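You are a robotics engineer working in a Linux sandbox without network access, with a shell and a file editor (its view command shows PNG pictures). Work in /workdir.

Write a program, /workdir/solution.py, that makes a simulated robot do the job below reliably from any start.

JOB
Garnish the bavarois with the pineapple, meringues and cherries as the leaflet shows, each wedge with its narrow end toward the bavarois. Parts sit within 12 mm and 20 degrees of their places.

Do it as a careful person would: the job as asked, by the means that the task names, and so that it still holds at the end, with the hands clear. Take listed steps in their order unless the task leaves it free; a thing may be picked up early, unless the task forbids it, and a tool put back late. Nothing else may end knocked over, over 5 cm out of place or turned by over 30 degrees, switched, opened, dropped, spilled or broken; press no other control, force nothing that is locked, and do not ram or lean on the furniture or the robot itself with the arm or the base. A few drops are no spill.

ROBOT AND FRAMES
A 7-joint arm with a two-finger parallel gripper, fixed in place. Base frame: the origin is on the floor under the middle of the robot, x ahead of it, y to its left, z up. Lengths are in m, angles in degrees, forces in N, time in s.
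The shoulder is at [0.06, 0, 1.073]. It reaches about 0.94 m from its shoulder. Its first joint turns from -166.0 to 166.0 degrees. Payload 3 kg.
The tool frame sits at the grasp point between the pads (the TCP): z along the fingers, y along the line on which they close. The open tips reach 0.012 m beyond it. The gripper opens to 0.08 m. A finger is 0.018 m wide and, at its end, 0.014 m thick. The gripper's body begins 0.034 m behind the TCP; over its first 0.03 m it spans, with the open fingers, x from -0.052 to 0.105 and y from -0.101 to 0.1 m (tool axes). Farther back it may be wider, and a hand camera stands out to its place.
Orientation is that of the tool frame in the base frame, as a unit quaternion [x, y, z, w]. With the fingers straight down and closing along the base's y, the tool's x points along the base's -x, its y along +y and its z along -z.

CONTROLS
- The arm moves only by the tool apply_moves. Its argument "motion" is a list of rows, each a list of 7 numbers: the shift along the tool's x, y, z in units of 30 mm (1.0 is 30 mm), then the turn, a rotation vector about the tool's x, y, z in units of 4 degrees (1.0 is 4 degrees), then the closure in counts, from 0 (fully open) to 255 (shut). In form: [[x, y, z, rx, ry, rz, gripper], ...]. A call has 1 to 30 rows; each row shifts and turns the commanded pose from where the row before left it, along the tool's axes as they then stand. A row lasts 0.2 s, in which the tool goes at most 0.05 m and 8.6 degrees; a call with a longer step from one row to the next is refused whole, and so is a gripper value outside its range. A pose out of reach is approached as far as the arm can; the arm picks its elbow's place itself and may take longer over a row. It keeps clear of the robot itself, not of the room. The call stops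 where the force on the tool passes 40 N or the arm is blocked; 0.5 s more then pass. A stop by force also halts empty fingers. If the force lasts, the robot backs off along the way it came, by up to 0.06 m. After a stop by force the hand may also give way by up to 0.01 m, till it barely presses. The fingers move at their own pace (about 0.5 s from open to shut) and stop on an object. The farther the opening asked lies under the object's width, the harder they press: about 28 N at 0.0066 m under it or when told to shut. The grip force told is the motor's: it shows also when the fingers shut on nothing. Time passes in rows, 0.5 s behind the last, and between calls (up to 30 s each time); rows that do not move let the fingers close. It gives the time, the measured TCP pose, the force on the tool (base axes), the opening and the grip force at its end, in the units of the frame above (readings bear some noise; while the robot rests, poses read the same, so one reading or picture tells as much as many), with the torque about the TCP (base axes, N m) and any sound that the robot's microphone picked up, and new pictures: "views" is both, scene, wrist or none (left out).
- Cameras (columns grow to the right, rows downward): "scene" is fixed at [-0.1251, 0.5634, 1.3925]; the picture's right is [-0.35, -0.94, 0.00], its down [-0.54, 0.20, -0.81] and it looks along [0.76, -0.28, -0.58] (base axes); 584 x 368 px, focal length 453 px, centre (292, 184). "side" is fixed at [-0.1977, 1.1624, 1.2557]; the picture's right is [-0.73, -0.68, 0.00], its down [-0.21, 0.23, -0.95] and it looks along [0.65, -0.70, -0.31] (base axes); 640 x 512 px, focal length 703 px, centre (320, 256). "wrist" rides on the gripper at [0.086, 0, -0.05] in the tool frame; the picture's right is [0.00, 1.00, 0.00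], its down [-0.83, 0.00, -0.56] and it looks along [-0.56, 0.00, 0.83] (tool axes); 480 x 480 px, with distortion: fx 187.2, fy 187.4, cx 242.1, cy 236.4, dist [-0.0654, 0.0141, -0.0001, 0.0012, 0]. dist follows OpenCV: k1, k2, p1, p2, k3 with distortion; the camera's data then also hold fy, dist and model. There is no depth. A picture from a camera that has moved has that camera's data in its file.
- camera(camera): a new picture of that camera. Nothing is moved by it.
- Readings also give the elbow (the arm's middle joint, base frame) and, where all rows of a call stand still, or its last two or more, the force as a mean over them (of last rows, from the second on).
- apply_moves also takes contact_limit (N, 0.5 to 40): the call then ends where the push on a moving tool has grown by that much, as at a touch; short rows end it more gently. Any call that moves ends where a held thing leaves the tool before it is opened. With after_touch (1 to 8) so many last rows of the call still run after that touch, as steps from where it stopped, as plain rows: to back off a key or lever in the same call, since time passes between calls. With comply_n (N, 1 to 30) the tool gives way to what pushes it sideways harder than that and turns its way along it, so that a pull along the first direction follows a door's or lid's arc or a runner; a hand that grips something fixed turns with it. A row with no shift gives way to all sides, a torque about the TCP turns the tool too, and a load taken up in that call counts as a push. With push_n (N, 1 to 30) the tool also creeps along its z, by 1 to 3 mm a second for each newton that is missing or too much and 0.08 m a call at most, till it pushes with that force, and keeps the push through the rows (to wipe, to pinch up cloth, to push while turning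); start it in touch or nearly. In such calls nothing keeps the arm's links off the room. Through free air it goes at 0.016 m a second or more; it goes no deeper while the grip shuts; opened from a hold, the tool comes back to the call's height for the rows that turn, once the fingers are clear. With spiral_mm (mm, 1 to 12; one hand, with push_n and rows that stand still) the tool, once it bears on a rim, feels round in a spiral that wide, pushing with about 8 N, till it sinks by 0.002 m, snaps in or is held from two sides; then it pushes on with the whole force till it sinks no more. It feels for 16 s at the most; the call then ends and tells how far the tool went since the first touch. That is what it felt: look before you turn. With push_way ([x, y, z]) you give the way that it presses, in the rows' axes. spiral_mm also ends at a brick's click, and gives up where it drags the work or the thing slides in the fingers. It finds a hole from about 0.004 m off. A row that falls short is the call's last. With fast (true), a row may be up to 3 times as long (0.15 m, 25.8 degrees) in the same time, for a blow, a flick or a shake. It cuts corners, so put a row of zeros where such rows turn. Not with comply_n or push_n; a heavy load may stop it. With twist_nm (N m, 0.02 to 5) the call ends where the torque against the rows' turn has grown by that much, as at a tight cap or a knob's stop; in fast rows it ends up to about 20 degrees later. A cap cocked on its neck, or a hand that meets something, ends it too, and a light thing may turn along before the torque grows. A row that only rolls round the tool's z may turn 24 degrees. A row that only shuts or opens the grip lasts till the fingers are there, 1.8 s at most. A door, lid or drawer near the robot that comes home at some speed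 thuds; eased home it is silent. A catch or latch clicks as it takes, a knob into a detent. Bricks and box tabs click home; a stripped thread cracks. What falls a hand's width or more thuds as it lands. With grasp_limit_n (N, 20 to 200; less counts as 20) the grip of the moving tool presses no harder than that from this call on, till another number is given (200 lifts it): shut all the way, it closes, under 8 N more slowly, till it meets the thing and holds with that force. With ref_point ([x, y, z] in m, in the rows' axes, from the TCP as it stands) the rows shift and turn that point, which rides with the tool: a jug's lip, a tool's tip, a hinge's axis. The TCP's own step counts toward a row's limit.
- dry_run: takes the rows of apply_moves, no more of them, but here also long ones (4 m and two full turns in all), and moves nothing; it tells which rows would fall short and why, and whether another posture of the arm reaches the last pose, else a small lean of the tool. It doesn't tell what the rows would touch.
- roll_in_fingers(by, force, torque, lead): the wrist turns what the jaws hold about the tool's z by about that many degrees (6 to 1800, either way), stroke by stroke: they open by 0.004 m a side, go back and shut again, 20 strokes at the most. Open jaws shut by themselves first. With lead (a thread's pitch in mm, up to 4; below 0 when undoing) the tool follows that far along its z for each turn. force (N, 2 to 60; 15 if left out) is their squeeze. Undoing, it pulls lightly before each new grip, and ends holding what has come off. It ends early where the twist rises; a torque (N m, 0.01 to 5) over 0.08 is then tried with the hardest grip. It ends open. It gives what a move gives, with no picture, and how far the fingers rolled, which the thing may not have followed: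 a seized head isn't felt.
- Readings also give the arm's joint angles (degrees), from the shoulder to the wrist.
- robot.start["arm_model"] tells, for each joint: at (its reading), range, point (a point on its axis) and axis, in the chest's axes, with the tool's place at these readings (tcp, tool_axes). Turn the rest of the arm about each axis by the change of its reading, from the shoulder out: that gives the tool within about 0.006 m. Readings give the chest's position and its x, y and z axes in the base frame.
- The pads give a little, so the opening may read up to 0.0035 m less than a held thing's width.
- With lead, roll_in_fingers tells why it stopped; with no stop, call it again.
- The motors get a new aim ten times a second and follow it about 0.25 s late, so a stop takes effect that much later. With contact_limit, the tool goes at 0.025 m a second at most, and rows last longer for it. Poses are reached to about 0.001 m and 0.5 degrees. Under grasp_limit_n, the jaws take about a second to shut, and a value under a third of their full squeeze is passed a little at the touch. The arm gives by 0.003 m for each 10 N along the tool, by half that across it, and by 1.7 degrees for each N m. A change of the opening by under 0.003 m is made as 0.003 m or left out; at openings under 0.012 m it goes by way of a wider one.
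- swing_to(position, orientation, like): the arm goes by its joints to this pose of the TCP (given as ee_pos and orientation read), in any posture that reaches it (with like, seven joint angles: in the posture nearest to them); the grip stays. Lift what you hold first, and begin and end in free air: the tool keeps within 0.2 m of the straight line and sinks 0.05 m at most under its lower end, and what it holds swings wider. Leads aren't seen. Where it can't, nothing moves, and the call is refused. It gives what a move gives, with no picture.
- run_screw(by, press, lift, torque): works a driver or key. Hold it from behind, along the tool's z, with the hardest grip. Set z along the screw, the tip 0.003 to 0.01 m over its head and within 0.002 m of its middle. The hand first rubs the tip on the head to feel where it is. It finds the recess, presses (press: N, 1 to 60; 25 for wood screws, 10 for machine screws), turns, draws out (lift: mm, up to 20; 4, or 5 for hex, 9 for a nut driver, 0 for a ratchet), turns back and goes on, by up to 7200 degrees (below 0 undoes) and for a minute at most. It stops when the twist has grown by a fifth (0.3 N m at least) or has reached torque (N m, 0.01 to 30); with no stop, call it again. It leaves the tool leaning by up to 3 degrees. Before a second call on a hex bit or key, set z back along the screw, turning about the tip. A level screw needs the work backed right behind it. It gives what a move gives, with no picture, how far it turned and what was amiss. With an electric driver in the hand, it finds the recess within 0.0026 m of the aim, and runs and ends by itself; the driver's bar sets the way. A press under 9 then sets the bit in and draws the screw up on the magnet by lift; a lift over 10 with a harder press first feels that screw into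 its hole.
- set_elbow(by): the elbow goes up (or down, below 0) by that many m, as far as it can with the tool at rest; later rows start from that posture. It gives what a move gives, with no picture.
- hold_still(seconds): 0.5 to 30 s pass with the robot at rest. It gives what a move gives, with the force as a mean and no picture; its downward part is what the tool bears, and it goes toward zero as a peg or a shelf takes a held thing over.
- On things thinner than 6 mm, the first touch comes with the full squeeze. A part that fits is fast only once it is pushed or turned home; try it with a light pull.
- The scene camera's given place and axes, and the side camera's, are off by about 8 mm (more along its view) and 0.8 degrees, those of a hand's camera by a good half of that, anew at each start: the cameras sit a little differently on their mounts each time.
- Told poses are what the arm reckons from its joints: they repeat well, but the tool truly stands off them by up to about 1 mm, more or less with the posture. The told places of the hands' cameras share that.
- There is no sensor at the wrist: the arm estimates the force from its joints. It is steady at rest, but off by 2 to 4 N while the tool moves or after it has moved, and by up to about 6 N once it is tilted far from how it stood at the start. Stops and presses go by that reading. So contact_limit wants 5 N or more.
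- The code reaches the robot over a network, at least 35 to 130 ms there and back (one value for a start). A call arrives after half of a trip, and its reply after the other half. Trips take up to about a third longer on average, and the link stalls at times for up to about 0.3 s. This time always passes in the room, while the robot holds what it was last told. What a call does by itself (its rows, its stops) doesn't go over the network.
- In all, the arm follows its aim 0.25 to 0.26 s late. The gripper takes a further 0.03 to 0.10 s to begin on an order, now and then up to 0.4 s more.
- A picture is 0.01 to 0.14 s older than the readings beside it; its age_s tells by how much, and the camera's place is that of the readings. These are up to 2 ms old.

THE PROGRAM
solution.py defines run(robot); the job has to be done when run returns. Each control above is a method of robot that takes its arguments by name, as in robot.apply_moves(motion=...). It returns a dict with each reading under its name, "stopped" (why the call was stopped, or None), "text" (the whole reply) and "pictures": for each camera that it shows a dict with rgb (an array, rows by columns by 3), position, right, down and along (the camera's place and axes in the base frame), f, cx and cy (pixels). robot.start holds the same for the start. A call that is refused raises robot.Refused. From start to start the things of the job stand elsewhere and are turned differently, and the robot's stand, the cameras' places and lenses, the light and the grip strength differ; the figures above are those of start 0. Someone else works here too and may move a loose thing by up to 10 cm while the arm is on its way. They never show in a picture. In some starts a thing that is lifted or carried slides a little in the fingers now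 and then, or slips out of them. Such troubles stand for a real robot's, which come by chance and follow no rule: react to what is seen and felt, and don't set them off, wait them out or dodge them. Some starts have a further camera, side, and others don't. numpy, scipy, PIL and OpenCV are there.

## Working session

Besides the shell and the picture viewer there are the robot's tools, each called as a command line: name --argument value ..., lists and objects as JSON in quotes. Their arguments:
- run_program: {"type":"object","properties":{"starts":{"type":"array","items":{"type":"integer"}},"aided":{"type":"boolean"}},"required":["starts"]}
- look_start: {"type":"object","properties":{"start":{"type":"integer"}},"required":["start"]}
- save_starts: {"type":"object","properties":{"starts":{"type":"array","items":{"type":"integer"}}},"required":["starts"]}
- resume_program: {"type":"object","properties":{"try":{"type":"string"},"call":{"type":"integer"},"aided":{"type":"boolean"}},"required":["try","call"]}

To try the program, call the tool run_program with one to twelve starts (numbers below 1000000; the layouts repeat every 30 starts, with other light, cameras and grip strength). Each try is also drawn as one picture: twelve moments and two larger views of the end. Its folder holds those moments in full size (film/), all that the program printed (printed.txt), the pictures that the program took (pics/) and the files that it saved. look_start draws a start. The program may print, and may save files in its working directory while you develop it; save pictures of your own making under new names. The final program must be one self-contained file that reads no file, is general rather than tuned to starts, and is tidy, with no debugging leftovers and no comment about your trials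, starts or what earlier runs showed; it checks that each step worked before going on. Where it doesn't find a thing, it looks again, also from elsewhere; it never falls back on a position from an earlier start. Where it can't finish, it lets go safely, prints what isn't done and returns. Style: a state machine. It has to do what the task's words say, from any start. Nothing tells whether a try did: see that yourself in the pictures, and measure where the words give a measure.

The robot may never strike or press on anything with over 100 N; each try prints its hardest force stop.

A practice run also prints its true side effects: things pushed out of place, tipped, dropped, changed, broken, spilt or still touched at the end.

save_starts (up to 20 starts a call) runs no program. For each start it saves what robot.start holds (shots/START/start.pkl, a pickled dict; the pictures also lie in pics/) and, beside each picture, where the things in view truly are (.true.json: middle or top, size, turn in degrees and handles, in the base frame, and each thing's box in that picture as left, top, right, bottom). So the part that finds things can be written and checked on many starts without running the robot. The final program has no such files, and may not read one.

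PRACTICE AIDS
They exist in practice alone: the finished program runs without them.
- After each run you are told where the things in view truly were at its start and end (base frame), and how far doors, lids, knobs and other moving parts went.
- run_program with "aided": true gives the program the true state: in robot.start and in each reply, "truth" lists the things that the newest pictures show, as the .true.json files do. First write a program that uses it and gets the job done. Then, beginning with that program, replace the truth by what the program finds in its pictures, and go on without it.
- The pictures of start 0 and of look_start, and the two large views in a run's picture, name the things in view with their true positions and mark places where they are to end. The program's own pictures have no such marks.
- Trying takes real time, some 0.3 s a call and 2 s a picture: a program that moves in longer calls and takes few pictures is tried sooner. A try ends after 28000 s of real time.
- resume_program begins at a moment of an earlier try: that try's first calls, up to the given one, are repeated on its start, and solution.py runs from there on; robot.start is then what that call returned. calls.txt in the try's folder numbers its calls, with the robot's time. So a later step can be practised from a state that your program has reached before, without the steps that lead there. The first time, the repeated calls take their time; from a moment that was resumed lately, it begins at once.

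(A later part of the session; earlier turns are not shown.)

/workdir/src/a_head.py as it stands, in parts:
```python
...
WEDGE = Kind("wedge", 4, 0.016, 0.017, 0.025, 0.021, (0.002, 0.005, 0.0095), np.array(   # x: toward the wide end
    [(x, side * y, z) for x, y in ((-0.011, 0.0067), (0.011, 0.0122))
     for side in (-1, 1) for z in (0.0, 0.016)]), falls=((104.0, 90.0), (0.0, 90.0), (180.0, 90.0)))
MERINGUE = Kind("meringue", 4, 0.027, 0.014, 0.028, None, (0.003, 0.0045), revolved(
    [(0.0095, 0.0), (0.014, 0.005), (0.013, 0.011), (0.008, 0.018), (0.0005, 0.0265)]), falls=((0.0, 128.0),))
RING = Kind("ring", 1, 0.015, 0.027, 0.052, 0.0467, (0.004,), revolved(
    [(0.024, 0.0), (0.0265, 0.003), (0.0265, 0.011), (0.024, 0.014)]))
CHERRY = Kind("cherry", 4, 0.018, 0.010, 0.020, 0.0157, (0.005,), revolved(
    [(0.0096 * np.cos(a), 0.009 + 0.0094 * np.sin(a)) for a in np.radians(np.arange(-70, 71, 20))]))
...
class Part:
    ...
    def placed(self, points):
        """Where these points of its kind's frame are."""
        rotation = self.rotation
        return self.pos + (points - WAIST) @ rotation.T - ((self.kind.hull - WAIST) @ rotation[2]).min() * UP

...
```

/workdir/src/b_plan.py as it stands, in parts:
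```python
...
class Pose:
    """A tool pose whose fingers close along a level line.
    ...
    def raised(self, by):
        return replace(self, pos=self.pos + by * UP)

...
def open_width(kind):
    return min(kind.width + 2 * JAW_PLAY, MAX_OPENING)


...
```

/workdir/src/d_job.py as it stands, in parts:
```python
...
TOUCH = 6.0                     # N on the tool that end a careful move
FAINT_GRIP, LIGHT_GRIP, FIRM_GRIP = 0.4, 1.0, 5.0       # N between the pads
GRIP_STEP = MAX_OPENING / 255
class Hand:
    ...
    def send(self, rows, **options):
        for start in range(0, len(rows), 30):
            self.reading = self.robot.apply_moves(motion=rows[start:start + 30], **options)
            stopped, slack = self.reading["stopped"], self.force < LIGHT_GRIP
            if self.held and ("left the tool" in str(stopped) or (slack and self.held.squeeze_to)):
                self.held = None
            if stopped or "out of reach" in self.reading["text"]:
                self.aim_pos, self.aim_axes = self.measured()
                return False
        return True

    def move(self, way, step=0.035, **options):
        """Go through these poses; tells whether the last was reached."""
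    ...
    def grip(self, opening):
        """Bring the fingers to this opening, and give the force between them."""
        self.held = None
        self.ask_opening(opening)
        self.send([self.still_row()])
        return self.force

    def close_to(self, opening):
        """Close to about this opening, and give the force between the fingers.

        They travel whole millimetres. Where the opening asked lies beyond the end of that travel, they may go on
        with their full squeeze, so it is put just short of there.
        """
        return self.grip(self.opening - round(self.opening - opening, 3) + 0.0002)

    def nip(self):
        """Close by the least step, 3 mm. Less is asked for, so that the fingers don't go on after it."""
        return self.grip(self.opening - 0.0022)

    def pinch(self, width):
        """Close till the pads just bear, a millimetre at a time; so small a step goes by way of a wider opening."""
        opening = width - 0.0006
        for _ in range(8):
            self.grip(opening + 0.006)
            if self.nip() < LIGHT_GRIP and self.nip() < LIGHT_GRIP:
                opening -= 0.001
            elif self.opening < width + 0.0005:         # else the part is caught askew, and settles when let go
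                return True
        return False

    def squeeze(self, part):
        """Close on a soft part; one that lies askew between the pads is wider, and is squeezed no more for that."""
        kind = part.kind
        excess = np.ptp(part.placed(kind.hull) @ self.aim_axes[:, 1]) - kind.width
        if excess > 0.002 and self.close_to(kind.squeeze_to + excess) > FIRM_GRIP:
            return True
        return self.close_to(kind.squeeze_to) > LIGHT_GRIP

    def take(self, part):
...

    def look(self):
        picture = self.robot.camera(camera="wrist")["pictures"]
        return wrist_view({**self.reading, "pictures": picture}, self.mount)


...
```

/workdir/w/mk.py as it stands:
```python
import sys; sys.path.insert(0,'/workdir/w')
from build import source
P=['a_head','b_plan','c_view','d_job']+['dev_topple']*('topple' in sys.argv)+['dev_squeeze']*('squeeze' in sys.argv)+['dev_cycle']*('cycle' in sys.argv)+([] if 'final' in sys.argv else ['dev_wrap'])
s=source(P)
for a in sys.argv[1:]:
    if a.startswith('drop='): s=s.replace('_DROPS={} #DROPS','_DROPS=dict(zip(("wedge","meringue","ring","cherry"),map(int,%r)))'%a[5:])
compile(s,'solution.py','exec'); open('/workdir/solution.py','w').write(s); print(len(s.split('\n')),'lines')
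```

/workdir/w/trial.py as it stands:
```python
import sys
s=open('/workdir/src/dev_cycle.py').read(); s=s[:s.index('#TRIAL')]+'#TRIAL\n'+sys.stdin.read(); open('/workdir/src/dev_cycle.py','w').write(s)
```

run_program --starts '[5,27,29,51605,3026]' --aided true

```text
start 5: the program ran to its end; ended at 255 s after 183 calls; force stops 0; side effects: none; picture: runs/054_start5/film.png
truly, at the start (base frame, m): pineapple ring middle [0.034, 0.576, 0.751], turned 6.0 degrees; pineapple wedge middle [0.096, 0.432, 0.752], turned 26.0 degrees; meringue middle [0.611, 0.621, 0.757], turned 2.0 degrees; cocktail cherry middle [0.615, 0.502, 0.753], turned 2.0 degrees; pineapple wedge middle [0.006, 0.422, 0.752], turned 106.0 degrees; meringue middle [0.521, 0.617, 0.757], turned 2.0 degrees; cocktail cherry middle [0.525, 0.499, 0.753], turned 2.0 degrees; pineapple wedge middle [0.088, 0.503, 0.752], turned -149.0 degrees; meringue middle [0.613, 0.559, 0.757], turned 2.0 degrees; cocktail cherry middle [0.617, 0.449, 0.753], turned 2.0 degrees; pineapple wedge middle [-0.002, 0.493, 0.752], turned -54.0 degrees; meringue middle [0.523, 0.555, 0.757], turned 2.0 degrees; cocktail cherry middle [0.527, 0.446, 0.753], turned 2.0 degrees; bavarois middle [0.315, 0.518, 0.779], turned 0.0 degrees; baking tray middle [0.043, 0.501, 0.746], turned 6.0 degrees
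truly, at the end (base frame, m): pineapple ring middle [0.034, 0.576, 0.751], turned 4.0 degrees; pineapple wedge middle [0.097, 0.431, 0.752], turned 25.0 degrees; meringue middle [0.611, 0.621, 0.757], turned 2.0 degrees; cocktail cherry middle [0.615, 0.502, 0.753], turned 3.0 degrees; pineapple wedge middle [0.006, 0.42, 0.752], turned 106.0 degrees; meringue middle [0.521, 0.617, 0.757], turned 2.0 degrees; cocktail cherry middle [0.526, 0.498, 0.753], turned 1.0 degrees; pineapple wedge middle [0.088, 0.504, 0.752], turned -148.0 degrees; meringue middle [0.613, 0.559, 0.757], turned 2.0 degrees; cocktail cherry middle [0.617, 0.449, 0.753], turned 1.0 degrees; pineapple wedge middle [-0.003, 0.494, 0.752], turned -53.0 degrees; meringue middle [0.523, 0.555, 0.757], turned 2.0 degrees; cocktail cherry middle [0.528, 0.446, 0.753], turned 3.0 degrees; bavarois middle [0.315, 0.518, 0.779], turned 0.0 degrees; baking tray middle [0.569, 0.534, 0.746], turned 2.0 degrees; baking tray middle [0.043, 0.501, 0.746], turned 6.0 degrees
truly, parts that move: white pizza box right back ear turns from 90 (shut) to 0 (open) degrees: 0 at the start, 0 to 0 on the way, 0 at the end; white pizza box right front ear turns from 90 (shut) to 0 (open) degrees: -0 at the start, -0 to -0 on the way, -0 at the end
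w1 23.8/15.8 23.8/19.6 23.8/17.5 23.8/19.4 23.8/20.0 24.1/19.8
w2 23.4/14.9 23.8/13.5 23.4/17.6 23.8/14.1 23.4/16.8 23.8/13.7
w3 23.8/15.2 23.8/17.6 23.8/17.5 23.8/19.7 23.8/20.2 23.8/16.2
w0 24.1/17.8 23.8/20.8 23.8/17.9 23.8/20.4 23.8/21.2 23.8/20.4
c1 17.8/10.3 17.1/10.0 17.1/10.3 17.1/8.1 17.1/7.7 16.8/10.5
c0 17.8/12.1 17.5/14.5 17.5/14.3 17.5/13.6 17.5/15.1 17.5/11.9
c2 17.1/8.0 17.1/10.5 17.1/7.5 17.1/7.1 16.4/13.8 16.8/8.1
c3 17.5/12.6 17.1/14.4 17.1/11.3 17.1/14.7 17.5/9.3 17.1/10.2
r-1 48.6/10.9 48.3/12.6 48.6/10.0 48.6/9.9 47.9/16.7 48.3/10.9

start 27: the program ran to its end; ended at 248 s after 183 calls; force stops 0; side effects: garnish cherry1 broken; garnish cherry3 broken; picture: runs/054_start27/film.png
truly, at the start (base frame, m): pineapple ring middle [0.005, 0.638, 0.751], turned 15.0 degrees; pineapple wedge middle [0.088, 0.505, 0.752], turned 35.0 degrees; meringue middle [0.621, 0.642, 0.757], turned 1.0 degrees; cocktail cherry middle [0.623, 0.523, 0.753], turned 1.0 degrees; pineapple wedge middle [0.001, 0.482, 0.752], turned 115.0 degrees; meringue middle [0.531, 0.64, 0.757], turned 1.0 degrees; cocktail cherry middle [0.533, 0.521, 0.753], turned 1.0 degrees; pineapple wedge middle [0.069, 0.574, 0.752], turned -140.0 degrees; meringue middle [0.622, 0.58, 0.757], turned 1.0 degrees; cocktail cherry middle [0.623, 0.47, 0.753], turned 1.0 degrees; pineapple wedge middle [-0.018, 0.551, 0.752], turned -45.0 degrees; meringue middle [0.532, 0.578, 0.757], turned 1.0 degrees; cocktail cherry middle [0.533, 0.468, 0.753], turned 1.0 degrees; baking tray middle [0.025, 0.566, 0.746], turned 15.0 degrees; bavarois middle [0.315, 0.568, 0.779], turned 0.0 degrees
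truly, at the end (base frame, m): pineapple ring middle [0.005, 0.638, 0.751], turned 14.0 degrees; pineapple wedge middle [0.088, 0.505, 0.752], turned 34.0 degrees; meringue middle [0.621, 0.642, 0.757], turned 1.0 degrees; cocktail cherry middle [0.623, 0.522, 0.753], turned 1.0 degrees; pineapple wedge middle [0.0, 0.48, 0.752], turned 115.0 degrees; meringue middle [0.531, 0.64, 0.757], turned 1.0 degrees; cocktail cherry middle [0.534, 0.521, 0.753], turned -1.0 degrees; pineapple wedge middle [0.069, 0.574, 0.752], turned -142.0 degrees; meringue middle [0.622, 0.58, 0.757], turned 1.0 degrees; cocktail cherry middle [0.624, 0.469, 0.753], turned 1.0 degrees; pineapple wedge middle [-0.019, 0.551, 0.752], turned -46.0 degrees; meringue middle [0.532, 0.578, 0.757], turned 1.0 degrees; cocktail cherry middle [0.534, 0.468, 0.753], turned 1.0 degrees; bavarois middle [0.315, 0.568, 0.779], turned 0.0 degrees; leaflet middle [0.21, 0.837, 0.873], turned 2.0 degrees; baking tray middle [0.577, 0.556, 0.746], turned 1.0 degrees
w1 23.0/18.1 23.2/15.7 23.4/14.1 23.4/15.4 23.4/15.8 23.4/16.1
w2 23.7/19.5 23.7/19.8 22.9/20.9 23.0/16.1 23.2/14.8 23.0/17.3
w3 23.7/22.4 23.7/23.3 23.7/23.5 23.2/18.1 23.4/15.5 23.4/15.7
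w0 24.0/16.7 23.8/20.8 23.0/17.2 23.2/16.1 23.0/18.5 23.4/14.2
c1 17.1/9.9 16.2/0.0S 16.2/0.0 16.2/0.0 16.2/0.0 16.2/0.1
c0 17.8/11.5 17.6/9.9 17.3/13.6 16.8/15.3 17.3/10.4 17.0/10.4
c2 17.3/9.5 17.0/12.8 17.0/9.0 17.0/9.0 17.0/8.7 17.0/9.1
c3 17.1/12.0 17.6/6.4 17.0/12.1 11.5/41.3S 15.5/0.1 15.5/0.0
r-1 47.7/17.9 48.3/12.1 48.5/9.9 48.3/11.1 48.6/8.9 48.3/10.6

start 29: the program ran to its end; ended at 244 s after 184 calls; force stops 0; side effects: none; picture: runs/054_start29/film.png
truly, at the start (base frame, m): pineapple ring middle [0.417, 0.478, 0.751], turned -35.0 degrees; pineapple wedge middle [0.366, 0.329, 0.752], turned -15.0 degrees; meringue middle [0.887, 0.057, 0.757], turned -40.0 degrees; cocktail cherry middle [0.811, -0.034, 0.753], turned -40.0 degrees; pineapple wedge middle [0.293, 0.382, 0.752], turned 65.0 degrees; meringue middle [0.818, 0.115, 0.757], turned -40.0 degrees; cocktail cherry middle [0.742, 0.024, 0.753], turned -40.0 degrees; pineapple wedge middle [0.408, 0.388, 0.752], turned 170.0 degrees; meringue middle [0.848, 0.01, 0.757], turned -40.0 degrees; cocktail cherry middle [0.777, -0.075, 0.753], turned -40.0 degrees; pineapple wedge middle [0.335, 0.44, 0.752], turned -95.0 degrees; meringue middle [0.778, 0.067, 0.757], turned -40.0 degrees; cocktail cherry middle [0.708, -0.017, 0.753], turned -40.0 degrees; baking tray middle [0.373, 0.417, 0.746], turned -35.0 degrees
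truly, at the end (base frame, m): pineapple ring middle [0.416, 0.478, 0.751], turned -34.0 degrees; pineapple wedge middle [0.366, 0.33, 0.752], turned -17.0 degrees; meringue middle [0.887, 0.057, 0.757], turned -40.0 degrees; cocktail cherry middle [0.81, -0.032, 0.753], turned -36.0 degrees; pineapple wedge middle [0.292, 0.381, 0.752], turned 64.0 degrees; meringue middle [0.818, 0.115, 0.757], turned -40.0 degrees; cocktail cherry middle [0.742, 0.024, 0.753], turned -41.0 degrees; pineapple wedge middle [0.408, 0.388, 0.752], turned 172.0 degrees; meringue middle [0.848, 0.01, 0.757], turned -40.0 degrees; cocktail cherry middle [0.776, -0.073, 0.753], turned -39.0 degrees; pineapple wedge middle [0.334, 0.441, 0.752], turned -95.0 degrees; meringue middle [0.778, 0.067, 0.757], turned -40.0 degrees; cocktail cherry middle [0.708, -0.016, 0.753], turned -38.0 degrees; bavarois middle [0.589, 0.214, 0.779], turned -45.0 degrees; baking tray middle [0.798, 0.021, 0.746], turned -40.0 degrees; baking tray middle [0.373, 0.417, 0.746], turned -35.0 degrees
w2 24.1/15.3 24.0/18.7 23.8/18.2 23.8/19.0 23.8/18.5 23.8/18.2
w1 23.8/19.7 23.8/18.7 23.8/19.2 23.8/19.3 23.8/18.5 23.8/19.2
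w3 23.4/15.0 23.7/11.1 23.4/14.6 23.7/12.3 23.6/14.4 23.6/14.2
w0 24.1/15.1 23.8/17.9 23.8/18.4 23.8/18.5 23.8/19.1 23.8/18.4
c0 17.8/10.9 17.7/10.8 17.7/10.7 17.5/10.8 17.5/10.7 17.5/10.6
c1 17.5/14.1 17.7/11.0 17.8/11.2 17.7/11.0 17.8/11.0 17.7/10.8
c2 17.5/11.0 17.4/10.8 17.4/11.2 17.3/12.5 17.4/11.3 17.3/12.3
c3 17.4/13.9 17.4/11.3 17.1/14.6 17.8/6.7 17.7/8.0 17.5/7.8
r-1 48.4/13.3 48.1/13.3 48.8/9.9 48.4/10.5 48.4/10.4 48.4/11.0

start 51605: the program ran to its end; ended at 258 s after 187 calls; force stops 0; side effects: garnish cherry1 broken; picture: runs/054_start51605/film.png
truly, at the start (base frame, m): pineapple ring middle [0.034, 0.576, 0.751], turned 6.0 degrees; pineapple wedge middle [0.096, 0.432, 0.752], turned 26.0 degrees; meringue middle [0.611, 0.621, 0.757], turned 2.0 degrees; cocktail cherry middle [0.615, 0.502, 0.753], turned 2.0 degrees; pineapple wedge middle [0.006, 0.422, 0.752], turned 106.0 degrees; meringue middle [0.521, 0.617, 0.757], turned 2.0 degrees; cocktail cherry middle [0.525, 0.499, 0.753], turned 2.0 degrees; pineapple wedge middle [0.088, 0.503, 0.752], turned -149.0 degrees; meringue middle [0.613, 0.559, 0.757], turned 2.0 degrees; cocktail cherry middle [0.617, 0.449, 0.753], turned 2.0 degrees; pineapple wedge middle [-0.002, 0.493, 0.752], turned -54.0 degrees; meringue middle [0.523, 0.555, 0.757], turned 2.0 degrees; cocktail cherry middle [0.527, 0.446, 0.753], turned 2.0 degrees; bavarois middle [0.315, 0.518, 0.779], turned 0.0 degrees
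truly, at the end (base frame, m): pineapple ring middle [0.034, 0.576, 0.751], turned 4.0 degrees; pineapple wedge middle [0.096, 0.432, 0.752], turned 29.0 degrees; meringue middle [0.611, 0.621, 0.757], turned 2.0 degrees; cocktail cherry middle [0.615, 0.502, 0.753], turned 3.0 degrees; pineapple wedge middle [0.005, 0.42, 0.752], turned 107.0 degrees; meringue middle [0.521, 0.617, 0.757], turned 2.0 degrees; cocktail cherry middle [0.525, 0.499, 0.753], turned 1.0 degrees; pineapple wedge middle [0.087, 0.503, 0.752], turned -147.0 degrees; meringue middle [0.613, 0.559, 0.757], turned 2.0 degrees; cocktail cherry middle [0.617, 0.45, 0.753], turned 3.0 degrees; pineapple wedge middle [-0.003, 0.494, 0.752], turned -53.0 degrees; meringue middle [0.523, 0.555, 0.757], turned 2.0 degrees; cocktail cherry middle [0.527, 0.446, 0.753], turned 3.0 degrees; bavarois middle [0.315, 0.518, 0.779], turned 0.0 degrees; baking tray middle [0.569, 0.534, 0.746], turned 2.0 degrees; baking tray middle [0.043, 0.501, 0.746], turned 6.0 degrees
w1 22.9/17.0 22.9/16.1 23.3/14.4 23.3/15.2 23.7/14.3 23.3/14.8
w2 24.1/18.3 23.3/17.9 23.3/15.7 23.3/15.2 23.3/14.8 23.3/14.7
w3 23.7/20.5 23.7/18.9 23.3/21.6 23.7/18.6 23.7/18.1 23.7/20.7
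w0 23.3/17.8 23.3/16.7 23.7/16.0 23.7/15.8 23.7/14.8 23.7/14.0
c0 17.8/12.1 17.8/12.0 17.8/11.8 17.8/11.9 17.4/10.7 17.4/12.7
c1 17.4/12.0 17.4/12.0 17.4/12.2 17.0/11.8 11.1/35.9S 15.9/0.0
c2 17.8/11.9 17.4/11.6 17.4/12.0 16.6/6.9 16.6/8.6 17.0/5.4
c3 17.8/8.4 17.8/8.1 17.4/13.2 17.0/13.3 17.8/7.0 17.4/8.3
r-1 48.5/13.0 48.5/12.1 48.1/16.5 48.5/10.0 48.5/11.3 48.5/11.1

start 3026: the program ran to its end; ended at 253 s after 187 calls; force stops 0; side effects: none; picture: runs/054_start3026/film.png
truly, at the start (base frame, m): pineapple ring middle [0.002, 0.584, 0.751], turned -17.0 degrees; pineapple wedge middle [0.002, 0.428, 0.752], turned 3.0 degrees; meringue middle [0.654, 0.603, 0.757], turned 10.0 degrees; cocktail cherry middle [0.674, 0.486, 0.753], turned 10.0 degrees; pineapple wedge middle [-0.085, 0.454, 0.752], turned 83.0 degrees; meringue middle [0.565, 0.588, 0.757], turned 10.0 degrees; cocktail cherry middle [0.585, 0.471, 0.753], turned 10.0 degrees; pineapple wedge middle [0.023, 0.497, 0.752], turned -172.0 degrees; meringue middle [0.664, 0.542, 0.757], turned 10.0 degrees; cocktail cherry middle [0.683, 0.434, 0.753], turned 10.0 degrees; pineapple wedge middle [-0.064, 0.523, 0.752], turned -77.0 degrees; meringue middle [0.576, 0.527, 0.757], turned 10.0 degrees; cocktail cherry middle [0.594, 0.419, 0.753], turned 10.0 degrees
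truly, at the end (base frame, m): pineapple ring middle [0.003, 0.584, 0.751], turned -15.0 degrees; pineapple wedge middle [0.002, 0.428, 0.752], turned 2.0 degrees; meringue middle [0.654, 0.603, 0.757], turned 10.0 degrees; cocktail cherry middle [0.674, 0.486, 0.753], turned 10.0 degrees; pineapple wedge middle [-0.085, 0.453, 0.752], turned 83.0 degrees; meringue middle [0.565, 0.588, 0.757], turned 10.0 degrees; cocktail cherry middle [0.585, 0.471, 0.753], turned 10.0 degrees; pineapple wedge middle [0.024, 0.496, 0.752], turned -174.0 degrees; meringue middle [0.664, 0.542, 0.757], turned 10.0 degrees; cocktail cherry middle [0.682, 0.434, 0.753], turned 9.0 degrees; pineapple wedge middle [-0.064, 0.523, 0.752], turned -77.0 degrees; meringue middle [0.576, 0.527, 0.757], turned 10.0 degrees; cocktail cherry middle [0.593, 0.419, 0.753], turned 9.0 degrees; bavarois middle [0.315, 0.518, 0.779], turned 0.0 degrees; baking tray middle [0.624, 0.512, 0.746], turned 10.0 degrees; baking tray middle [-0.02, 0.513, 0.746], turned -17.0 degrees
w2 24.6/8.6 24.6/9.7 24.6/8.7 24.6/8.8 24.6/9.2 24.6/9.0
w1 24.5/8.7 24.5/8.9 24.5/9.4 24.6/8.2 24.6/9.0 24.6/9.4
w3 24.0/7.7 24.2/6.8 24.2/7.1 24.2/6.7 24.3/6.3 24.3/7.1
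w0 24.6/7.4 24.6/8.6 24.5/8.9 24.5/9.1 24.6/9.2 24.5/9.3
c0 18.2/6.1 18.2/6.5 18.2/6.9 18.2/7.1 18.2/6.4 18.2/6.6
c1 18.2/7.1 18.2/6.8 18.2/6.9 18.2/6.8 18.2/6.9 18.2/7.0
c2 17.9/6.6 18.2/5.7 17.9/6.6 18.2/5.5 17.9/6.0 18.2/4.9
c3 17.9/6.8 18.2/5.1 17.9/6.4 18.2/5.0 17.9/6.7 18.2/5.2
r-1 50.2/7.1 50.2/5.9 50.2/7.3 50.2/6.9 50.2/6.7 50.2/6.7
```

```bash
cd /workdir && sed -n 78,175p src/a_head.py; sed -n 168,275p src/b_plan.py
```

```text
@dataclass(frozen=True, eq=False)
class Kind:
    """A kind of garnish. Its frame has the origin in the middle of its foot."""
    name: str
    count: int
    height: float
    radius: float       # of an upright cylinder that holds it
    width: float        # between the pads
    squeeze_to: float   # the opening that holds it gently; None for a brittle part, which is felt for
    tip_gaps: tuple     # heights of the fingertips over its foot at which it holds well
    hull: np.ndarray    # points whose convex hull is its shape
    falls: tuple = ()   # the ways it lies after a fall: a turn about its z, then a tilt toward x


WEDGE = Kind("wedge", 4, 0.016, 0.017, 0.025, 0.021, (0.002, 0.005, 0.0095), np.array(   # x: toward the wide end
    [(x, side * y, z) for x, y in ((-0.011, 0.0067), (0.011, 0.0122))
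     for side in (-1, 1) for z in (0.0, 0.016)]), falls=((104.0, 90.0), (0.0, 90.0), (180.0, 90.0)))
MERINGUE = Kind("meringue", 4, 0.027, 0.014, 0.028, None, (0.003, 0.0045), revolved(
    [(0.0095, 0.0), (0.014, 0.005), (0.013, 0.011), (0.008, 0.018), (0.0005, 0.0265)]), falls=((0.0, 128.0),))
RING = Kind("ring", 1, 0.015, 0.027, 0.052, 0.0467, (0.004,), revolved(
    [(0.024, 0.0), (0.0265, 0.003), (0.0265, 0.011), (0.024, 0.014)]))
CHERRY = Kind("cherry", 4, 0.018, 0.010, 0.020, 0.0157, (0.005,), revolved(
    [(0.0096 * np.cos(a), 0.009 + 0.0094 * np.sin(a)) for a in np.radians(np.arange(-70, 71, 20))]))
STEPS = (WEDGE, MERINGUE, RING, CHERRY)


UPRIGHT = (0.0, 0.0)
WAIST = 0.008 * UP      # the point of a part that lies over its position, however it has fallen


@dataclass(eq=False)
class Part:
    """A garnish, or a place for one."""
    kind: Kind
    pos: np.ndarray
    yaw: float = 0.0
    fall: tuple = UPRIGHT

    @property
    def fallen(self):
        return self.fall != UPRIGHT

    @property
    def directed(self):
        """Whether its yaw matters."""
        return self.kind is WEDGE or self.fallen

    @property
    def rotation(self):
        return Rotation.from_euler("zyz", [*self.fall, self.yaw], degrees=True).as_matrix()

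    def placed(self, points):
        """Where these points of its kind's frame are."""
        rotation = self.rotation
        return self.pos + (points - WAIST) @ rotation.T - ((self.kind.hull - WAIST) @ rotation[2]).min() * UP

    def matches(self, other, slack=PLACE_SLACK, turn_slack=TURN_SLACK):
        if other.kind is not self.kind or other.fallen != self.fallen:
            return False
        distance = np.linalg.norm(other.pos - self.pos)
        if self.fallen:     # a part that lies is measured less well
            return distance < 2 * slack and abs(line_angle(other.yaw - self.yaw)) < 30.0
        return distance < slack and (not self.directed or abs(wrap(other.yaw - self.yaw)) < turn_slack)


def on_table(part):
    return part.pos[2] < (TABLE_Z + TRAY_Z) / 2


@dataclass(eq=False)
class Site:
    """Where a larger thing stands, and how it is turned."""
    pos: np.ndarray
    yaw: float = 0.0

    def local(self, points):
        offset = points - self.pos
        return offset @ unit(self.yaw), offset @ unit(self.yaw + 90.0)


@dataclass
class World:
    plate: Site = None      # yaw: toward one of the hollows
    leaflet: Site = None    # the middle of its lower edge; yaw: along that edge, to the right
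    trays: list = field(default_factory=list)
    parts: list = field(default_factory=list)
    traces: list = field(default_factory=list)      # where parts were when they went missing
    balks: list = field(default_factory=list)       # tool poses at which a grasp came to nothing

    def places(self, kind):
        """Where the leaflet shows the parts of this kind."""
        middle = at_height(self.plate.pos, 0.0)
        if kind is RING:
            return [Part(kind, middle + TOP_Z * UP)]
        radius, z, turn = {WEDGE: (GARNISH_RADIUS, PLATE_Z, 45.0),
                           MERINGUE: (GARNISH_RADIUS, PLATE_Z, 0.0),
# --------------------------------------------------------------------------

LEANS = (-30.0, -25.0, -20.0, -15.0, 0.0, 7.0, 12.0, 15.0, 20.0, 25.0, 30.0, 35.0, 40.0, 45.0, 50.0)
ALL_ROUND = np.arange(0.0, 360.0, 7.5)
EASY = 2.0              # the cost up to which a transfer is made without looking for a way round


def open_width(kind):
    return min(kind.width + 2 * JAW_PLAY, MAX_OPENING)


def grasp_pose(part, heading, lean, tip_gap, shift=0.0):
    """The pose with the pads on the part's middle, or so far ahead of it, and the tips just off its support."""
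    a = np.radians(lean)
    height = TIP_LENGTH * np.cos(a) + TIP_HALF_WIDTH * abs(np.sin(a)) + tip_gap
    return Pose(part.pos + height * UP + (shift - 0.004 * np.sin(a)) * unit(heading), heading, lean)


def overlook(pick, rise):
    """The pose so high over a grasp; higher where its lean lowers the camera, so that the view stays steep."""
    return pick.raised(rise + 0.0018 * max(-pick.lean, 0.0))


def grasp_cost(world, pose, kind, handled):
    cost = posture_cost(pose)
    if np.isfinite(cost):
        cost += clearance_cost(world, pose, open_width(kind), handled)
        cost += 0.004 * abs(pose.lean) + 0.0003 * abs(pose.turn - 20.0)
        cost += sum(0.5 for balk in world.balks
                    if level_distance(balk.pos, pose.pos) < 0.012 and abs(wrap(balk.heading - pose.heading)) < 40.0)
    return cost


def grasp_options(world, site, handled, hemmed_in=False):
    """The best pose at a part or a place, as (cost, pose), for each way to hold the part.

    A way to hold is the lean, the height of the tips and, if the part is directed, the side that the camera faces.
    A part that is hemmed in may also be taken off its middle or a little askew.
    """
    ends = (0.0, 180.0) if site.fallen else (0.0, 90.0, 180.0, 270.0) if site.directed else (0.0,)
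    skews = ALL_ROUND if not site.directed else (0.0, -20.0, 20.0, -40.0, 40.0) if hemmed_in else (0.0,)
    shifts = (0.0, -0.0055, 0.0055) if hemmed_in else (0.0,)
    options = {}
    for lean, tip_gap, end, skew, shift in product(LEANS, site.kind.tip_gaps, ends, skews, shifts):
        pose, way = grasp_pose(site, site.yaw + end + skew, lean, tip_gap, shift), (lean, tip_gap, end)
        cost = (grasp_cost(world, pose, site.kind, handled) + 6000.0 * tip_gap ** 2
                + 70.0 * abs(shift) + 0.02 * abs(skew) * site.directed)
        if cost < options.get(way, [np.inf])[0]:
            options[way] = cost, pose
    return options


@dataclass(eq=False)
class Transfer:
    part: Part
    place: Part
    pick: Pose
    put: Pose
    cost: float


def cheapest(transfers):
    return min(filter(None, transfers), key=lambda transfer: transfer.cost, default=None)


def direct_transfer(part, place, picks, puts):
    return cheapest(Transfer(part, place, picks[way][1], puts[way][1], picks[way][0] + puts[way][0])
                    for way in picks if way in puts)


def free_spots(world, part):
    """Spots on the trays where the part can be set down, the nearest first."""
    spots = [tray.pos + x * unit(tray.yaw) + y * unit(tray.yaw + 90.0) for tray in world.trays
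             for x, y in product(np.linspace(-0.045, 0.045, 3), np.linspace(-0.07, 0.07, 5))]
    spots = [spot for spot in spots if all(other is part or level_distance(other.pos, spot) > other.kind.radius + 0.025
                                           for other in world.parts)]
    return sorted(spots, key=lambda spot: level_distance(spot, part.pos))[:8]


def relay_transfer(world, part, place, puts):
    """A move to a free spot, from which the part can be taken the way its place needs."""
    picks, relays = grasp_options(world, part, part, hemmed_in=True), []
    for spot, turn in product(free_spots(world, part), np.arange(0.0, 360.0, 45.0) if part.directed else (0.0,)):
        stop = replace(part, pos=spot, yaw=part.yaw + turn)
        options = grasp_options(world, stop, part)
        there, onward = direct_transfer(part, stop, picks, options), direct_transfer(stop, place, options, puts)
        if there and onward:
            relays.append(replace(there, cost=there.cost + onward.cost + 0.3))
    return cheapest(relays)


def transfer_toward(world, part, place, puts):
    direct = direct_transfer(part, place, grasp_options(world, part, part), puts)
    return direct if direct and direct.cost < EASY else cheapest([direct, relay_transfer(world, part, place, puts)])


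def righting_transfer(world, part):
    """A move that stands a fallen part up on a tray: the hand swings from one end of its lean to the other."""
    places, transfers = [Part(part.kind, spot) for spot in free_spots(world, part)], []
    for before, after, end in ((LEANS[0], LEANS[-1], 0.0), (LEANS[-1], LEANS[0], 180.0)):
        poses = [(place, grasp_pose(place, heading, after, 0.0045)) for place, heading in product(places, ALL_ROUND)]
        cost, place, put = min(((grasp_cost(world, pose, part.kind, part), place, pose) for place, pose in poses),
                               key=first, default=(np.inf, None, None))
        if np.isfinite(cost):
            puts = {(before, gap, end): (cost, put) for gap in part.kind.tip_gaps}
            transfers.append(transfer_toward(world, part, place, puts))
    return cheapest(transfers)
```

```bash
cd /workdir && python3 - <<'E'
import sys; sys.path.insert(0,'/workdir/w'); from ed import *
s=open(D).read()
a=s.index('    def close_to(self, opening):'); b=s.index('    def look(self):')
s=s[:a]+'''    def nip(self):
        """Close by the least step, 3 mm, and give the force between the fingers.

        Less is asked for than is made: fingers that a part stops just short of the opening asked squeeze on hard.
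        """
        return self.grip(self.opening - 0.0022)

    def take(self, part):
        """Close till the pads just bear, a millimetre at a time; so small a step goes by way of a wider opening."""
        opening = np.ptp(part.placed(part.kind.hull) @ self.aim_axes[:, 1]) + 0.0005
        widest = opening + 0.0005
        for _ in range(12):
            self.grip(opening + 0.006)
            if self.nip() < LIGHT_GRIP and self.nip() < LIGHT_GRIP:
                opening -= 0.001
            elif self.opening > widest:     # caught askew; it may settle when it is let go
                widest += 0.001
            else:
                self.held = part.kind
                return True
        return False

'''+s[b:]
open(D,'w').write(s)
sub(D,'''            stopped, slack = self.reading["stopped"], self.force < LIGHT_GRIP
            if self.held and ("left the tool" in str(stopped) or (slack and self.held.squeeze_to)):
''','''            stopped = self.reading["stopped"]
            if "left the tool" in str(stopped):
''')
sub(D,'FAINT_GRIP, LIGHT_GRIP, FIRM_GRIP = 0.4, 1.0, 5.0       # N between the pads','FAINT_GRIP, LIGHT_GRIP = 0.4, 2.0       # N between the pads')
sub(A,'    squeeze_to: float   # the opening that holds it gently; None for a brittle part, which is felt for\n','')
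sub(A,'0.025, 0.021, (0.002','0.025, (0.002'); sub(A,'0.028, None, (','0.028, ('); sub(A,'0.052, 0.0467, (','0.052, ('); sub(A,'0.020, 0.0157, (','0.020, (')
E
grep -n "\.held" src/*.py | grep -v dev_ | cut -c1-150
python3 w/trial.py <<'E'
KINDS=[WEDGE,MERINGUE,CHERRY,RING]
def TRIAL(h,R,pick,n,f,rng):
    o=[]; n0=len(R.log)
    for k in range(8):
        h.grip(open_width(h.K)); ok=h.take(h.part); o.append((1000*h.opening,h.force))
    L=[r for t,r in R.log[n0:]]; a=np.array(o)
    s='%d calls o %.1f..%.1f f %.1f..%.1f maxF %.1f S%d'%(len(L),a[:,0].min(),a[:,0].max(),a[:,1].min(),a[:,1].max(),max(r['grasp_force'] for r in L),sum(bool(r['stopped']) for r in L))
    o=[f(h.reading)]; up=pick.raised(0.06); h.move([pick.raised(0.01)],0.012); h.move([up]); h.move([Pose(up.pos+[0,0.05,0.05],up.heading+40,up.lean),up]); o.append(f(h.reading)); o.append(f(R.hold_still(seconds=10)))
    h.move([pick.raised(0.001)],0.012)
    return s+' | '+' '.join(o)
E
python3 w/mk.py cycle
```

```text
src/d_job.py:18:        self.held = None            # the kind of part in the fingers
src/d_job.py:58:                self.held = None
src/d_job.py:103:        self.held = None
src/d_job.py:126:                self.held = part.kind
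src/d_job.py:200:        if hand.wound_up and not hand.held:
src/d_job.py:361:            if not (hand.move([pick.raised(rise)], 0.012) and hand.held and hand.force > FAINT_GRIP):
src/d_job.py:367:        return State.PLACE if arrived and self.hand.held else State.RECOVER
src/d_job.py:407:        if hand.held:
src/d_job.py:417:        if self.hand.held:
1545 lines
```

run_program --starts '[27,51605,3026,84900]' --aided true

```text
start 27: the program ran to its end; ended at 1247 s after 985 calls; force stops 0; side effects: garnish cherry0 broken; picture: runs/055_start27/film.png
truly, at the start (base frame, m): pineapple ring middle [0.005, 0.638, 0.751], turned 15.0 degrees; pineapple wedge middle [0.088, 0.505, 0.752], turned 35.0 degrees; meringue middle [0.621, 0.642, 0.757], turned 1.0 degrees; cocktail cherry middle [0.623, 0.523, 0.753], turned 1.0 degrees; pineapple wedge middle [0.001, 0.482, 0.752], turned 115.0 degrees; meringue middle [0.531, 0.64, 0.757], turned 1.0 degrees; cocktail cherry middle [0.533, 0.521, 0.753], turned 1.0 degrees; pineapple wedge middle [0.069, 0.574, 0.752], turned -140.0 degrees; meringue middle [0.622, 0.58, 0.757], turned 1.0 degrees; cocktail cherry middle [0.623, 0.47, 0.753], turned 1.0 degrees; pineapple wedge middle [-0.018, 0.551, 0.752], turned -45.0 degrees; meringue middle [0.532, 0.578, 0.757], turned 1.0 degrees; cocktail cherry middle [0.533, 0.468, 0.753], turned 1.0 degrees; baking tray middle [0.025, 0.566, 0.746], turned 15.0 degrees; bavarois middle [0.315, 0.568, 0.779], turned 0.0 degrees
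truly, at the end (base frame, m): pineapple ring middle [0.005, 0.639, 0.751], turned 13.0 degrees; pineapple wedge middle [0.088, 0.505, 0.752], turned 34.0 degrees; meringue middle [0.575, 0.602, 0.757], turned 4.0 degrees; cocktail cherry middle [0.623, 0.522, 0.753], turned 1.0 degrees; pineapple wedge middle [0.001, 0.481, 0.752], turned 116.0 degrees; meringue middle [0.531, 0.64, 0.757], turned 0.0 degrees; cocktail cherry middle [0.533, 0.521, 0.753], turned -1.0 degrees; pineapple wedge middle [0.07, 0.573, 0.752], turned -141.0 degrees; meringue middle [0.623, 0.577, 0.757], turned 0.0 degrees; cocktail cherry middle [0.625, 0.47, 0.753], turned 0.0 degrees; pineapple wedge middle [-0.019, 0.548, 0.752], turned -36.0 degrees; meringue middle [0.531, 0.578, 0.757], turned 2.0 degrees; cocktail cherry middle [0.534, 0.468, 0.753], turned 0.0 degrees; bavarois middle [0.315, 0.568, 0.779], turned 0.0 degrees; leaflet middle [0.21, 0.837, 0.873], turned 2.0 degrees; baking tray middle [0.577, 0.556, 0.746], turned 1.0 degrees
w1 50 calls o 24.6..25.3 f 2.0..5.6 maxF 5.6 S0 | 25.3/2.0 25.3/2.2 25.3/2.1
w2 53 calls o 23.0..23.4 f 3.9..39.1 maxF 39.1 S6 | 23.4/3.9 23.4/4.4 23.4/4.0
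w3 50 calls o 25.0..25.6 f 2.4..5.4 maxF 5.4 S2 | 25.4/2.4 25.4/3.0 25.4/2.5
w0 65 calls o 22.4..24.5 f 2.0..9.9 maxF 10.0 S1 | 22.9/2.0 22.9/1.7 22.9/2.5
m2 104 calls o 25.9..25.9 f 4.3..4.9 maxF 4.9 S0 | 25.9/4.9 25.9/4.0 25.9/4.3
m3 80 calls o 27.4..27.5 f 2.4..3.3 maxF 3.3 S3 | 27.4/2.6 27.4/3.0 27.4/2.7
m1 80 calls o 27.0..27.2 f 2.5..3.0 maxF 3.0 S0 | 27.0/3.0 27.0/2.6 27.0/3.5
c1 53 calls o 18.9..19.4 f 2.0..2.8 maxF 2.8 S0 | 18.9/2.3 18.9/2.7 18.9/3.1
c0 77 calls o 15.4..19.4 f 2.0..5.7 maxF 5.7 S3 | 15.8/2.0 15.8/2.4 15.8/1.8
c2 68 calls o 18.2..18.9 f 2.0..4.9 maxF 4.9 S0 | 18.9/2.0 18.9/1.9 18.9/2.0
c3 68 calls o 18.2..18.9 f 2.2..5.3 maxF 5.3 S0 | 18.9/2.2 18.9/1.9 18.9/1.7
r-1 80 calls o 51.4..52.6 f 2.0..4.3 maxF 4.3 S0 | 52.2/2.7 52.2/2.8 52.2/2.5

start 51605: the program ran to its end; ended at 1410 s after 1109 calls; force stops 1, the hardest at 40 N; side effects: garnish wedge2 broken; picture: runs/055_start51605/film.png
truly, at the start (base frame, m): pineapple ring middle [0.034, 0.576, 0.751], turned 6.0 degrees; pineapple wedge middle [0.096, 0.432, 0.752], turned 26.0 degrees; meringue middle [0.611, 0.621, 0.757], turned 2.0 degrees; cocktail cherry middle [0.615, 0.502, 0.753], turned 2.0 degrees; pineapple wedge middle [0.006, 0.422, 0.752], turned 106.0 degrees; meringue middle [0.521, 0.617, 0.757], turned 2.0 degrees; cocktail cherry middle [0.525, 0.499, 0.753], turned 2.0 degrees; pineapple wedge middle [0.088, 0.503, 0.752], turned -149.0 degrees; meringue middle [0.613, 0.559, 0.757], turned 2.0 degrees; cocktail cherry middle [0.617, 0.449, 0.753], turned 2.0 degrees; pineapple wedge middle [-0.002, 0.493, 0.752], turned -54.0 degrees; meringue middle [0.523, 0.555, 0.757], turned 2.0 degrees; cocktail cherry middle [0.527, 0.446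, 0.753], turned 2.0 degrees; bavarois middle [0.315, 0.518, 0.779], turned 0.0 degrees
truly, at the end (base frame, m): pineapple ring middle [0.034, 0.576, 0.751], turned 4.0 degrees; pineapple wedge middle [0.096, 0.43, 0.752], turned 27.0 degrees; meringue middle [0.611, 0.621, 0.757], turned 3.0 degrees; cocktail cherry middle [0.615, 0.502, 0.753], turned 3.0 degrees; pineapple wedge middle [0.006, 0.42, 0.752], turned 108.0 degrees; meringue middle [0.52, 0.618, 0.757], turned 2.0 degrees; cocktail cherry middle [0.526, 0.499, 0.753], turned 1.0 degrees; pineapple wedge middle [0.087, 0.504, 0.752], turned -148.0 degrees; meringue middle [0.612, 0.559, 0.757], turned 2.0 degrees; cocktail cherry middle [0.618, 0.449, 0.753], turned 3.0 degrees; pineapple wedge middle [-0.004, 0.494, 0.752], turned -54.0 degrees; meringue middle [0.522, 0.556, 0.757], turned 2.0 degrees; cocktail cherry middle [0.527, 0.446, 0.753], turned 4.0 degrees; bavarois middle [0.315, 0.518, 0.779], turned 0.0 degrees; baking tray middle [0.569, 0.534, 0.746], turned 2.0 degrees; baking tray middle [0.042, 0.502, 0.746], turned 6.0 degrees
w1 53 calls o 25.2..25.5 f 2.9..5.8 maxF 5.8 S1 | 25.5/4.3 25.5/4.2 25.5/4.2
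w2 50 calls o 20.7..22.6 f 2.8..28.2 maxF 28.2 S1 | 22.6/3.6 22.6/2.3 22.6/3.3
w3 50 calls o 25.2..25.9 f 2.0..6.0 maxF 6.0 S1 | 25.5/4.2 25.5/4.2 25.5/4.5
w0 62 calls o 22.6..24.8 f 3.2..7.0 maxF 10.0 S4 | 22.6/5.0 22.6/5.6 22.6/5.5
m3 80 calls o 27.4..27.4 f 2.5..3.3 maxF 3.3 S0 | 27.4/3.3 27.4/2.7 27.4/2.6
m2 104 calls o 25.9..26.3 f 2.7..4.6 maxF 4.6 S5 | 25.9/4.6S 25.9/4.3 25.9/4.3
m0 92 calls o 26.3..26.6 f 2.1..5.3 maxF 5.3 S4 | 26.3/5.3S 26.3/5.5 26.3/5.2
m1 77 calls o 27.4..27.4 f 2.1..3.4 maxF 3.4 S0 | 27.4/2.8 27.4/3.0 27.4/2.3
c0 53 calls o 19.2..19.6 f 2.2..2.9 maxF 2.9 S0 | 19.2/2.9 19.2/2.8 19.2/2.6
c1 56 calls o 18.9..18.9 f 2.3..3.0 maxF 3.0 S0 | 18.9/2.7 18.9/2.7 18.9/2.9
c2 68 calls o 17.8..18.9 f 2.2..8.2 maxF 8.2 S0 | 18.9/2.2 18.9/2.1 18.9/2.1
c3 65 calls o 18.1..18.9 f 2.1..4.9 maxF 4.9 S2 | 18.1/3.9S 18.1/4.3 18.1/4.6
r-1 128 calls o 50.0..50.7 f 2.1..4.3 maxF 4.3 S1 | 50.3/2.2 50.3/2.8 50.3/2.4

start 3026: the program ran to its end; ended at 1839 s after 1466 calls; force stops 0; side effects: garnish meringue0 broken; garnish meringue1 broken; picture: runs/055_start3026/film.png
truly, at the start (base frame, m): pineapple ring middle [0.002, 0.584, 0.751], turned -17.0 degrees; pineapple wedge middle [0.002, 0.428, 0.752], turned 3.0 degrees; meringue middle [0.654, 0.603, 0.757], turned 10.0 degrees; cocktail cherry middle [0.674, 0.486, 0.753], turned 10.0 degrees; pineapple wedge middle [-0.085, 0.454, 0.752], turned 83.0 degrees; meringue middle [0.565, 0.588, 0.757], turned 10.0 degrees; cocktail cherry middle [0.585, 0.471, 0.753], turned 10.0 degrees; pineapple wedge middle [0.023, 0.497, 0.752], turned -172.0 degrees; meringue middle [0.664, 0.542, 0.757], turned 10.0 degrees; cocktail cherry middle [0.683, 0.434, 0.753], turned 10.0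 degrees; pineapple wedge middle [-0.064, 0.523, 0.752], turned -77.0 degrees; meringue middle [0.576, 0.527, 0.757], turned 10.0 degrees; cocktail cherry middle [0.594, 0.419, 0.753], turned 10.0 degrees
truly, at the end (base frame, m): pineapple ring middle [0.002, 0.584, 0.751], turned -18.0 degrees; pineapple wedge middle [0.002, 0.427, 0.752], turned 1.0 degrees; meringue middle [0.654, 0.603, 0.757], turned 17.0 degrees; cocktail cherry middle [0.674, 0.485, 0.753], turned 10.0 degrees; pineapple wedge middle [-0.083, 0.452, 0.752], turned 84.0 degrees; meringue middle [0.565, 0.59, 0.757], turned 10.0 degrees; cocktail cherry middle [0.585, 0.471, 0.753], turned 10.0 degrees; pineapple wedge middle [0.024, 0.497, 0.752], turned -172.0 degrees; meringue middle [0.666, 0.542, 0.757], turned 9.0 degrees; cocktail cherry middle [0.683, 0.434, 0.753], turned 8.0 degrees; pineapple wedge middle [-0.064, 0.524, 0.752], turned -76.0 degrees; meringue middle [0.575, 0.528, 0.757], turned 10.0 degrees; cocktail cherry middle [0.594, 0.419, 0.753], turned 7.0 degrees; bavarois middle [0.315, 0.518, 0.779], turned 0.0 degrees; baking tray middle [0.624, 0.512, 0.746], turned 10.0 degrees; baking tray middle [-0.02, 0.513, 0.746], turned -17.0 degrees
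w1 62 calls o 25.6..25.9 f 2.3..4.4 maxF 4.4 S1 | 25.9/2.6 25.9/2.4 25.9/2.7
w2 83 calls o 25.0..25.1 f 4.3..5.2 maxF 5.3 S0 | 25.0/4.7 25.0/4.7 25.0/5.2
w3 50 calls o 25.3..25.6 f 2.0..4.3 maxF 4.3 S2 | 25.3/4.3 25.3/4.6 25.3/4.6
w0 92 calls o 25.0..25.9 f 2.3..5.4 maxF 5.4 S0 | 25.9/2.3 25.8/0.9 25.8/1.3
m0 176 calls o 22.4..26.6 f 3.1..14.7 maxF 14.7 S1 | 22.7/3.7 22.7/3.1 22.7/3.7
m2 119 calls o 25.9..26.4 f 2.0..4.0 maxF 4.0 S0 | 25.9/3.7 25.9/4.1 25.9/3.4
m1 179 calls o 21.0..26.9 f 2.8..21.3 maxF 21.3 S2 | 21.0/4.2 21.0/3.5 21.0/4.0
m3 101 calls o 27.0..27.5 f 2.4..4.0 maxF 4.0 S0 | 27.0/3.8 27.0/3.5 27.0/3.6
c1 68 calls o 18.9..19.2 f 2.0..3.5 maxF 3.5 S0 | 19.2/2.4 19.2/2.7 19.2/2.5
c0 68 calls o 18.9..19.2 f 2.1..3.8 maxF 3.8 S0 | 19.2/2.5 19.2/2.9 19.2/1.9
c2 80 calls o 18.6..18.6 f 2.9..3.8 maxF 3.8 S0 | 18.6/3.8 18.6/3.1 18.6/3.1
c3 80 calls o 18.6..18.6 f 2.9..4.0 maxF 4.0 S0 | 18.6/3.4 18.6/3.2 18.6/3.3
r-1 137 calls o 49.9..51.4 f 2.0..3.6 maxF 3.6 S0 | 50.6/2.5 50.6/3.0 50.6/2.8

start 84900: the program ran to its end; ended at 1515 s after 1259 calls; force stops 0; side effects: none; picture: runs/055_start84900/film.png
truly, at the start (base frame, m): pineapple ring middle [0.448, 0.523, 0.751], turned -28.0 degrees; pineapple wedge middle [0.418, 0.369, 0.752], turned -8.0 degrees; meringue middle [0.921, 0.074, 0.757], turned -35.0 degrees; cocktail cherry middle [0.853, -0.023, 0.753], turned -35.0 degrees; pineapple wedge middle [0.338, 0.411, 0.752], turned 72.0 degrees; meringue middle [0.848, 0.126, 0.757], turned -35.0 degrees; cocktail cherry middle [0.779, 0.028, 0.753], turned -35.0 degrees; pineapple wedge middle [0.451, 0.433, 0.752], turned 177.0 degrees; meringue middle [0.886, 0.023, 0.757], turned -35.0 degrees; cocktail cherry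 middle [0.823, -0.067, 0.753], turned -35.0 degrees; pineapple wedge middle [0.372, 0.475, 0.752], turned -88.0 degrees; meringue middle [0.812, 0.075, 0.757], turned -35.0 degrees; cocktail cherry middle [0.749, -0.015, 0.753], turned -35.0 degrees
truly, at the end (base frame, m): pineapple ring middle [0.447, 0.523, 0.751], turned -30.0 degrees; pineapple wedge middle [0.417, 0.37, 0.752], turned -8.0 degrees; meringue middle [0.922, 0.074, 0.757], turned -27.0 degrees; cocktail cherry middle [0.853, -0.024, 0.753], turned -29.0 degrees; pineapple wedge middle [0.337, 0.41, 0.752], turned 74.0 degrees; meringue middle [0.849, 0.125, 0.757], turned -34.0 degrees; cocktail cherry middle [0.779, 0.029, 0.753], turned -34.0 degrees; pineapple wedge middle [0.451, 0.432, 0.752], turned 178.0 degrees; meringue middle [0.886, 0.023, 0.757], turned -36.0 degrees; cocktail cherry middle [0.822, -0.065, 0.753], turned -32.0 degrees; pineapple wedge middle [0.37, 0.477, 0.752], turned -88.0 degrees; meringue middle [0.811, 0.075, 0.757], turned -35.0 degrees; cocktail cherry middle [0.748, -0.015, 0.753], turned -36.0 degrees; bavarois middle [0.624, 0.25, 0.779], turned -45.0 degrees; baking tray middle [0.413, 0.457, 0.746], turned -28.0 degrees; baking tray middle [0.836, 0.03, 0.746], turned -35.0 degrees
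w1 53 calls o 25.0..25.3 f 2.6..3.8 maxF 3.8 S0 | 25.3/2.7 25.3/2.5 25.3/2.8
w2 80 calls o 25.0..25.0 f 4.2..5.0 maxF 5.3 S0 | 25.0/4.5 25.0/4.9 25.0/4.8
w3 56 calls o 25.3..25.9 f 2.2..3.3 maxF 3.3 S1 | 25.9/2.2 25.9/2.2 25.9/2.4
w0 80 calls o 25.0..25.0 f 4.2..4.9 maxF 5.3 S0 | 25.0/4.2 25.0/4.9 25.0/4.6
m3 104 calls o 26.9..26.9 f 3.1..4.1 maxF 4.1 S0 | 26.9/3.6 26.9/3.6 26.9/3.9
m0 104 calls o 26.2..26.6 f 3.1..4.2 maxF 4.2 S0 | 26.2/3.7 25.9/3.1 25.9/2.4
m2 113 calls o 25.9..26.2 f 2.0..4.2 maxF 4.2 S0 | 26.2/2.6 26.2/2.7 26.2/3.1
m1 110 calls o 26.2..26.6 f 2.0..3.8 maxF 3.8 S0 | 26.2/3.7 26.2/3.8 26.2/3.8
c0 68 calls o 18.9..19.5 f 2.1..4.0 maxF 4.0 S0 | 19.2/2.2 19.2/2.3 19.2/1.8
c1 62 calls o 18.9..19.8 f 2.0..3.8 maxF 3.8 S0 | 18.9/3.2 18.9/3.1 18.9/3.3
c2 80 calls o 18.6..18.6 f 2.9..3.4 maxF 3.4 S0 | 18.6/3.1 18.6/3.0 18.6/3.1
c3 77 calls o 18.6..19.2 f 2.2..3.8 maxF 3.8 S0 | 18.6/3.1 18.6/3.1 18.6/2.9
r-1 104 calls o 50.9..51.5 f 2.5..3.2 maxF 3.2 S0 | 50.9/2.6 50.9/2.8 50.9/2.4
```

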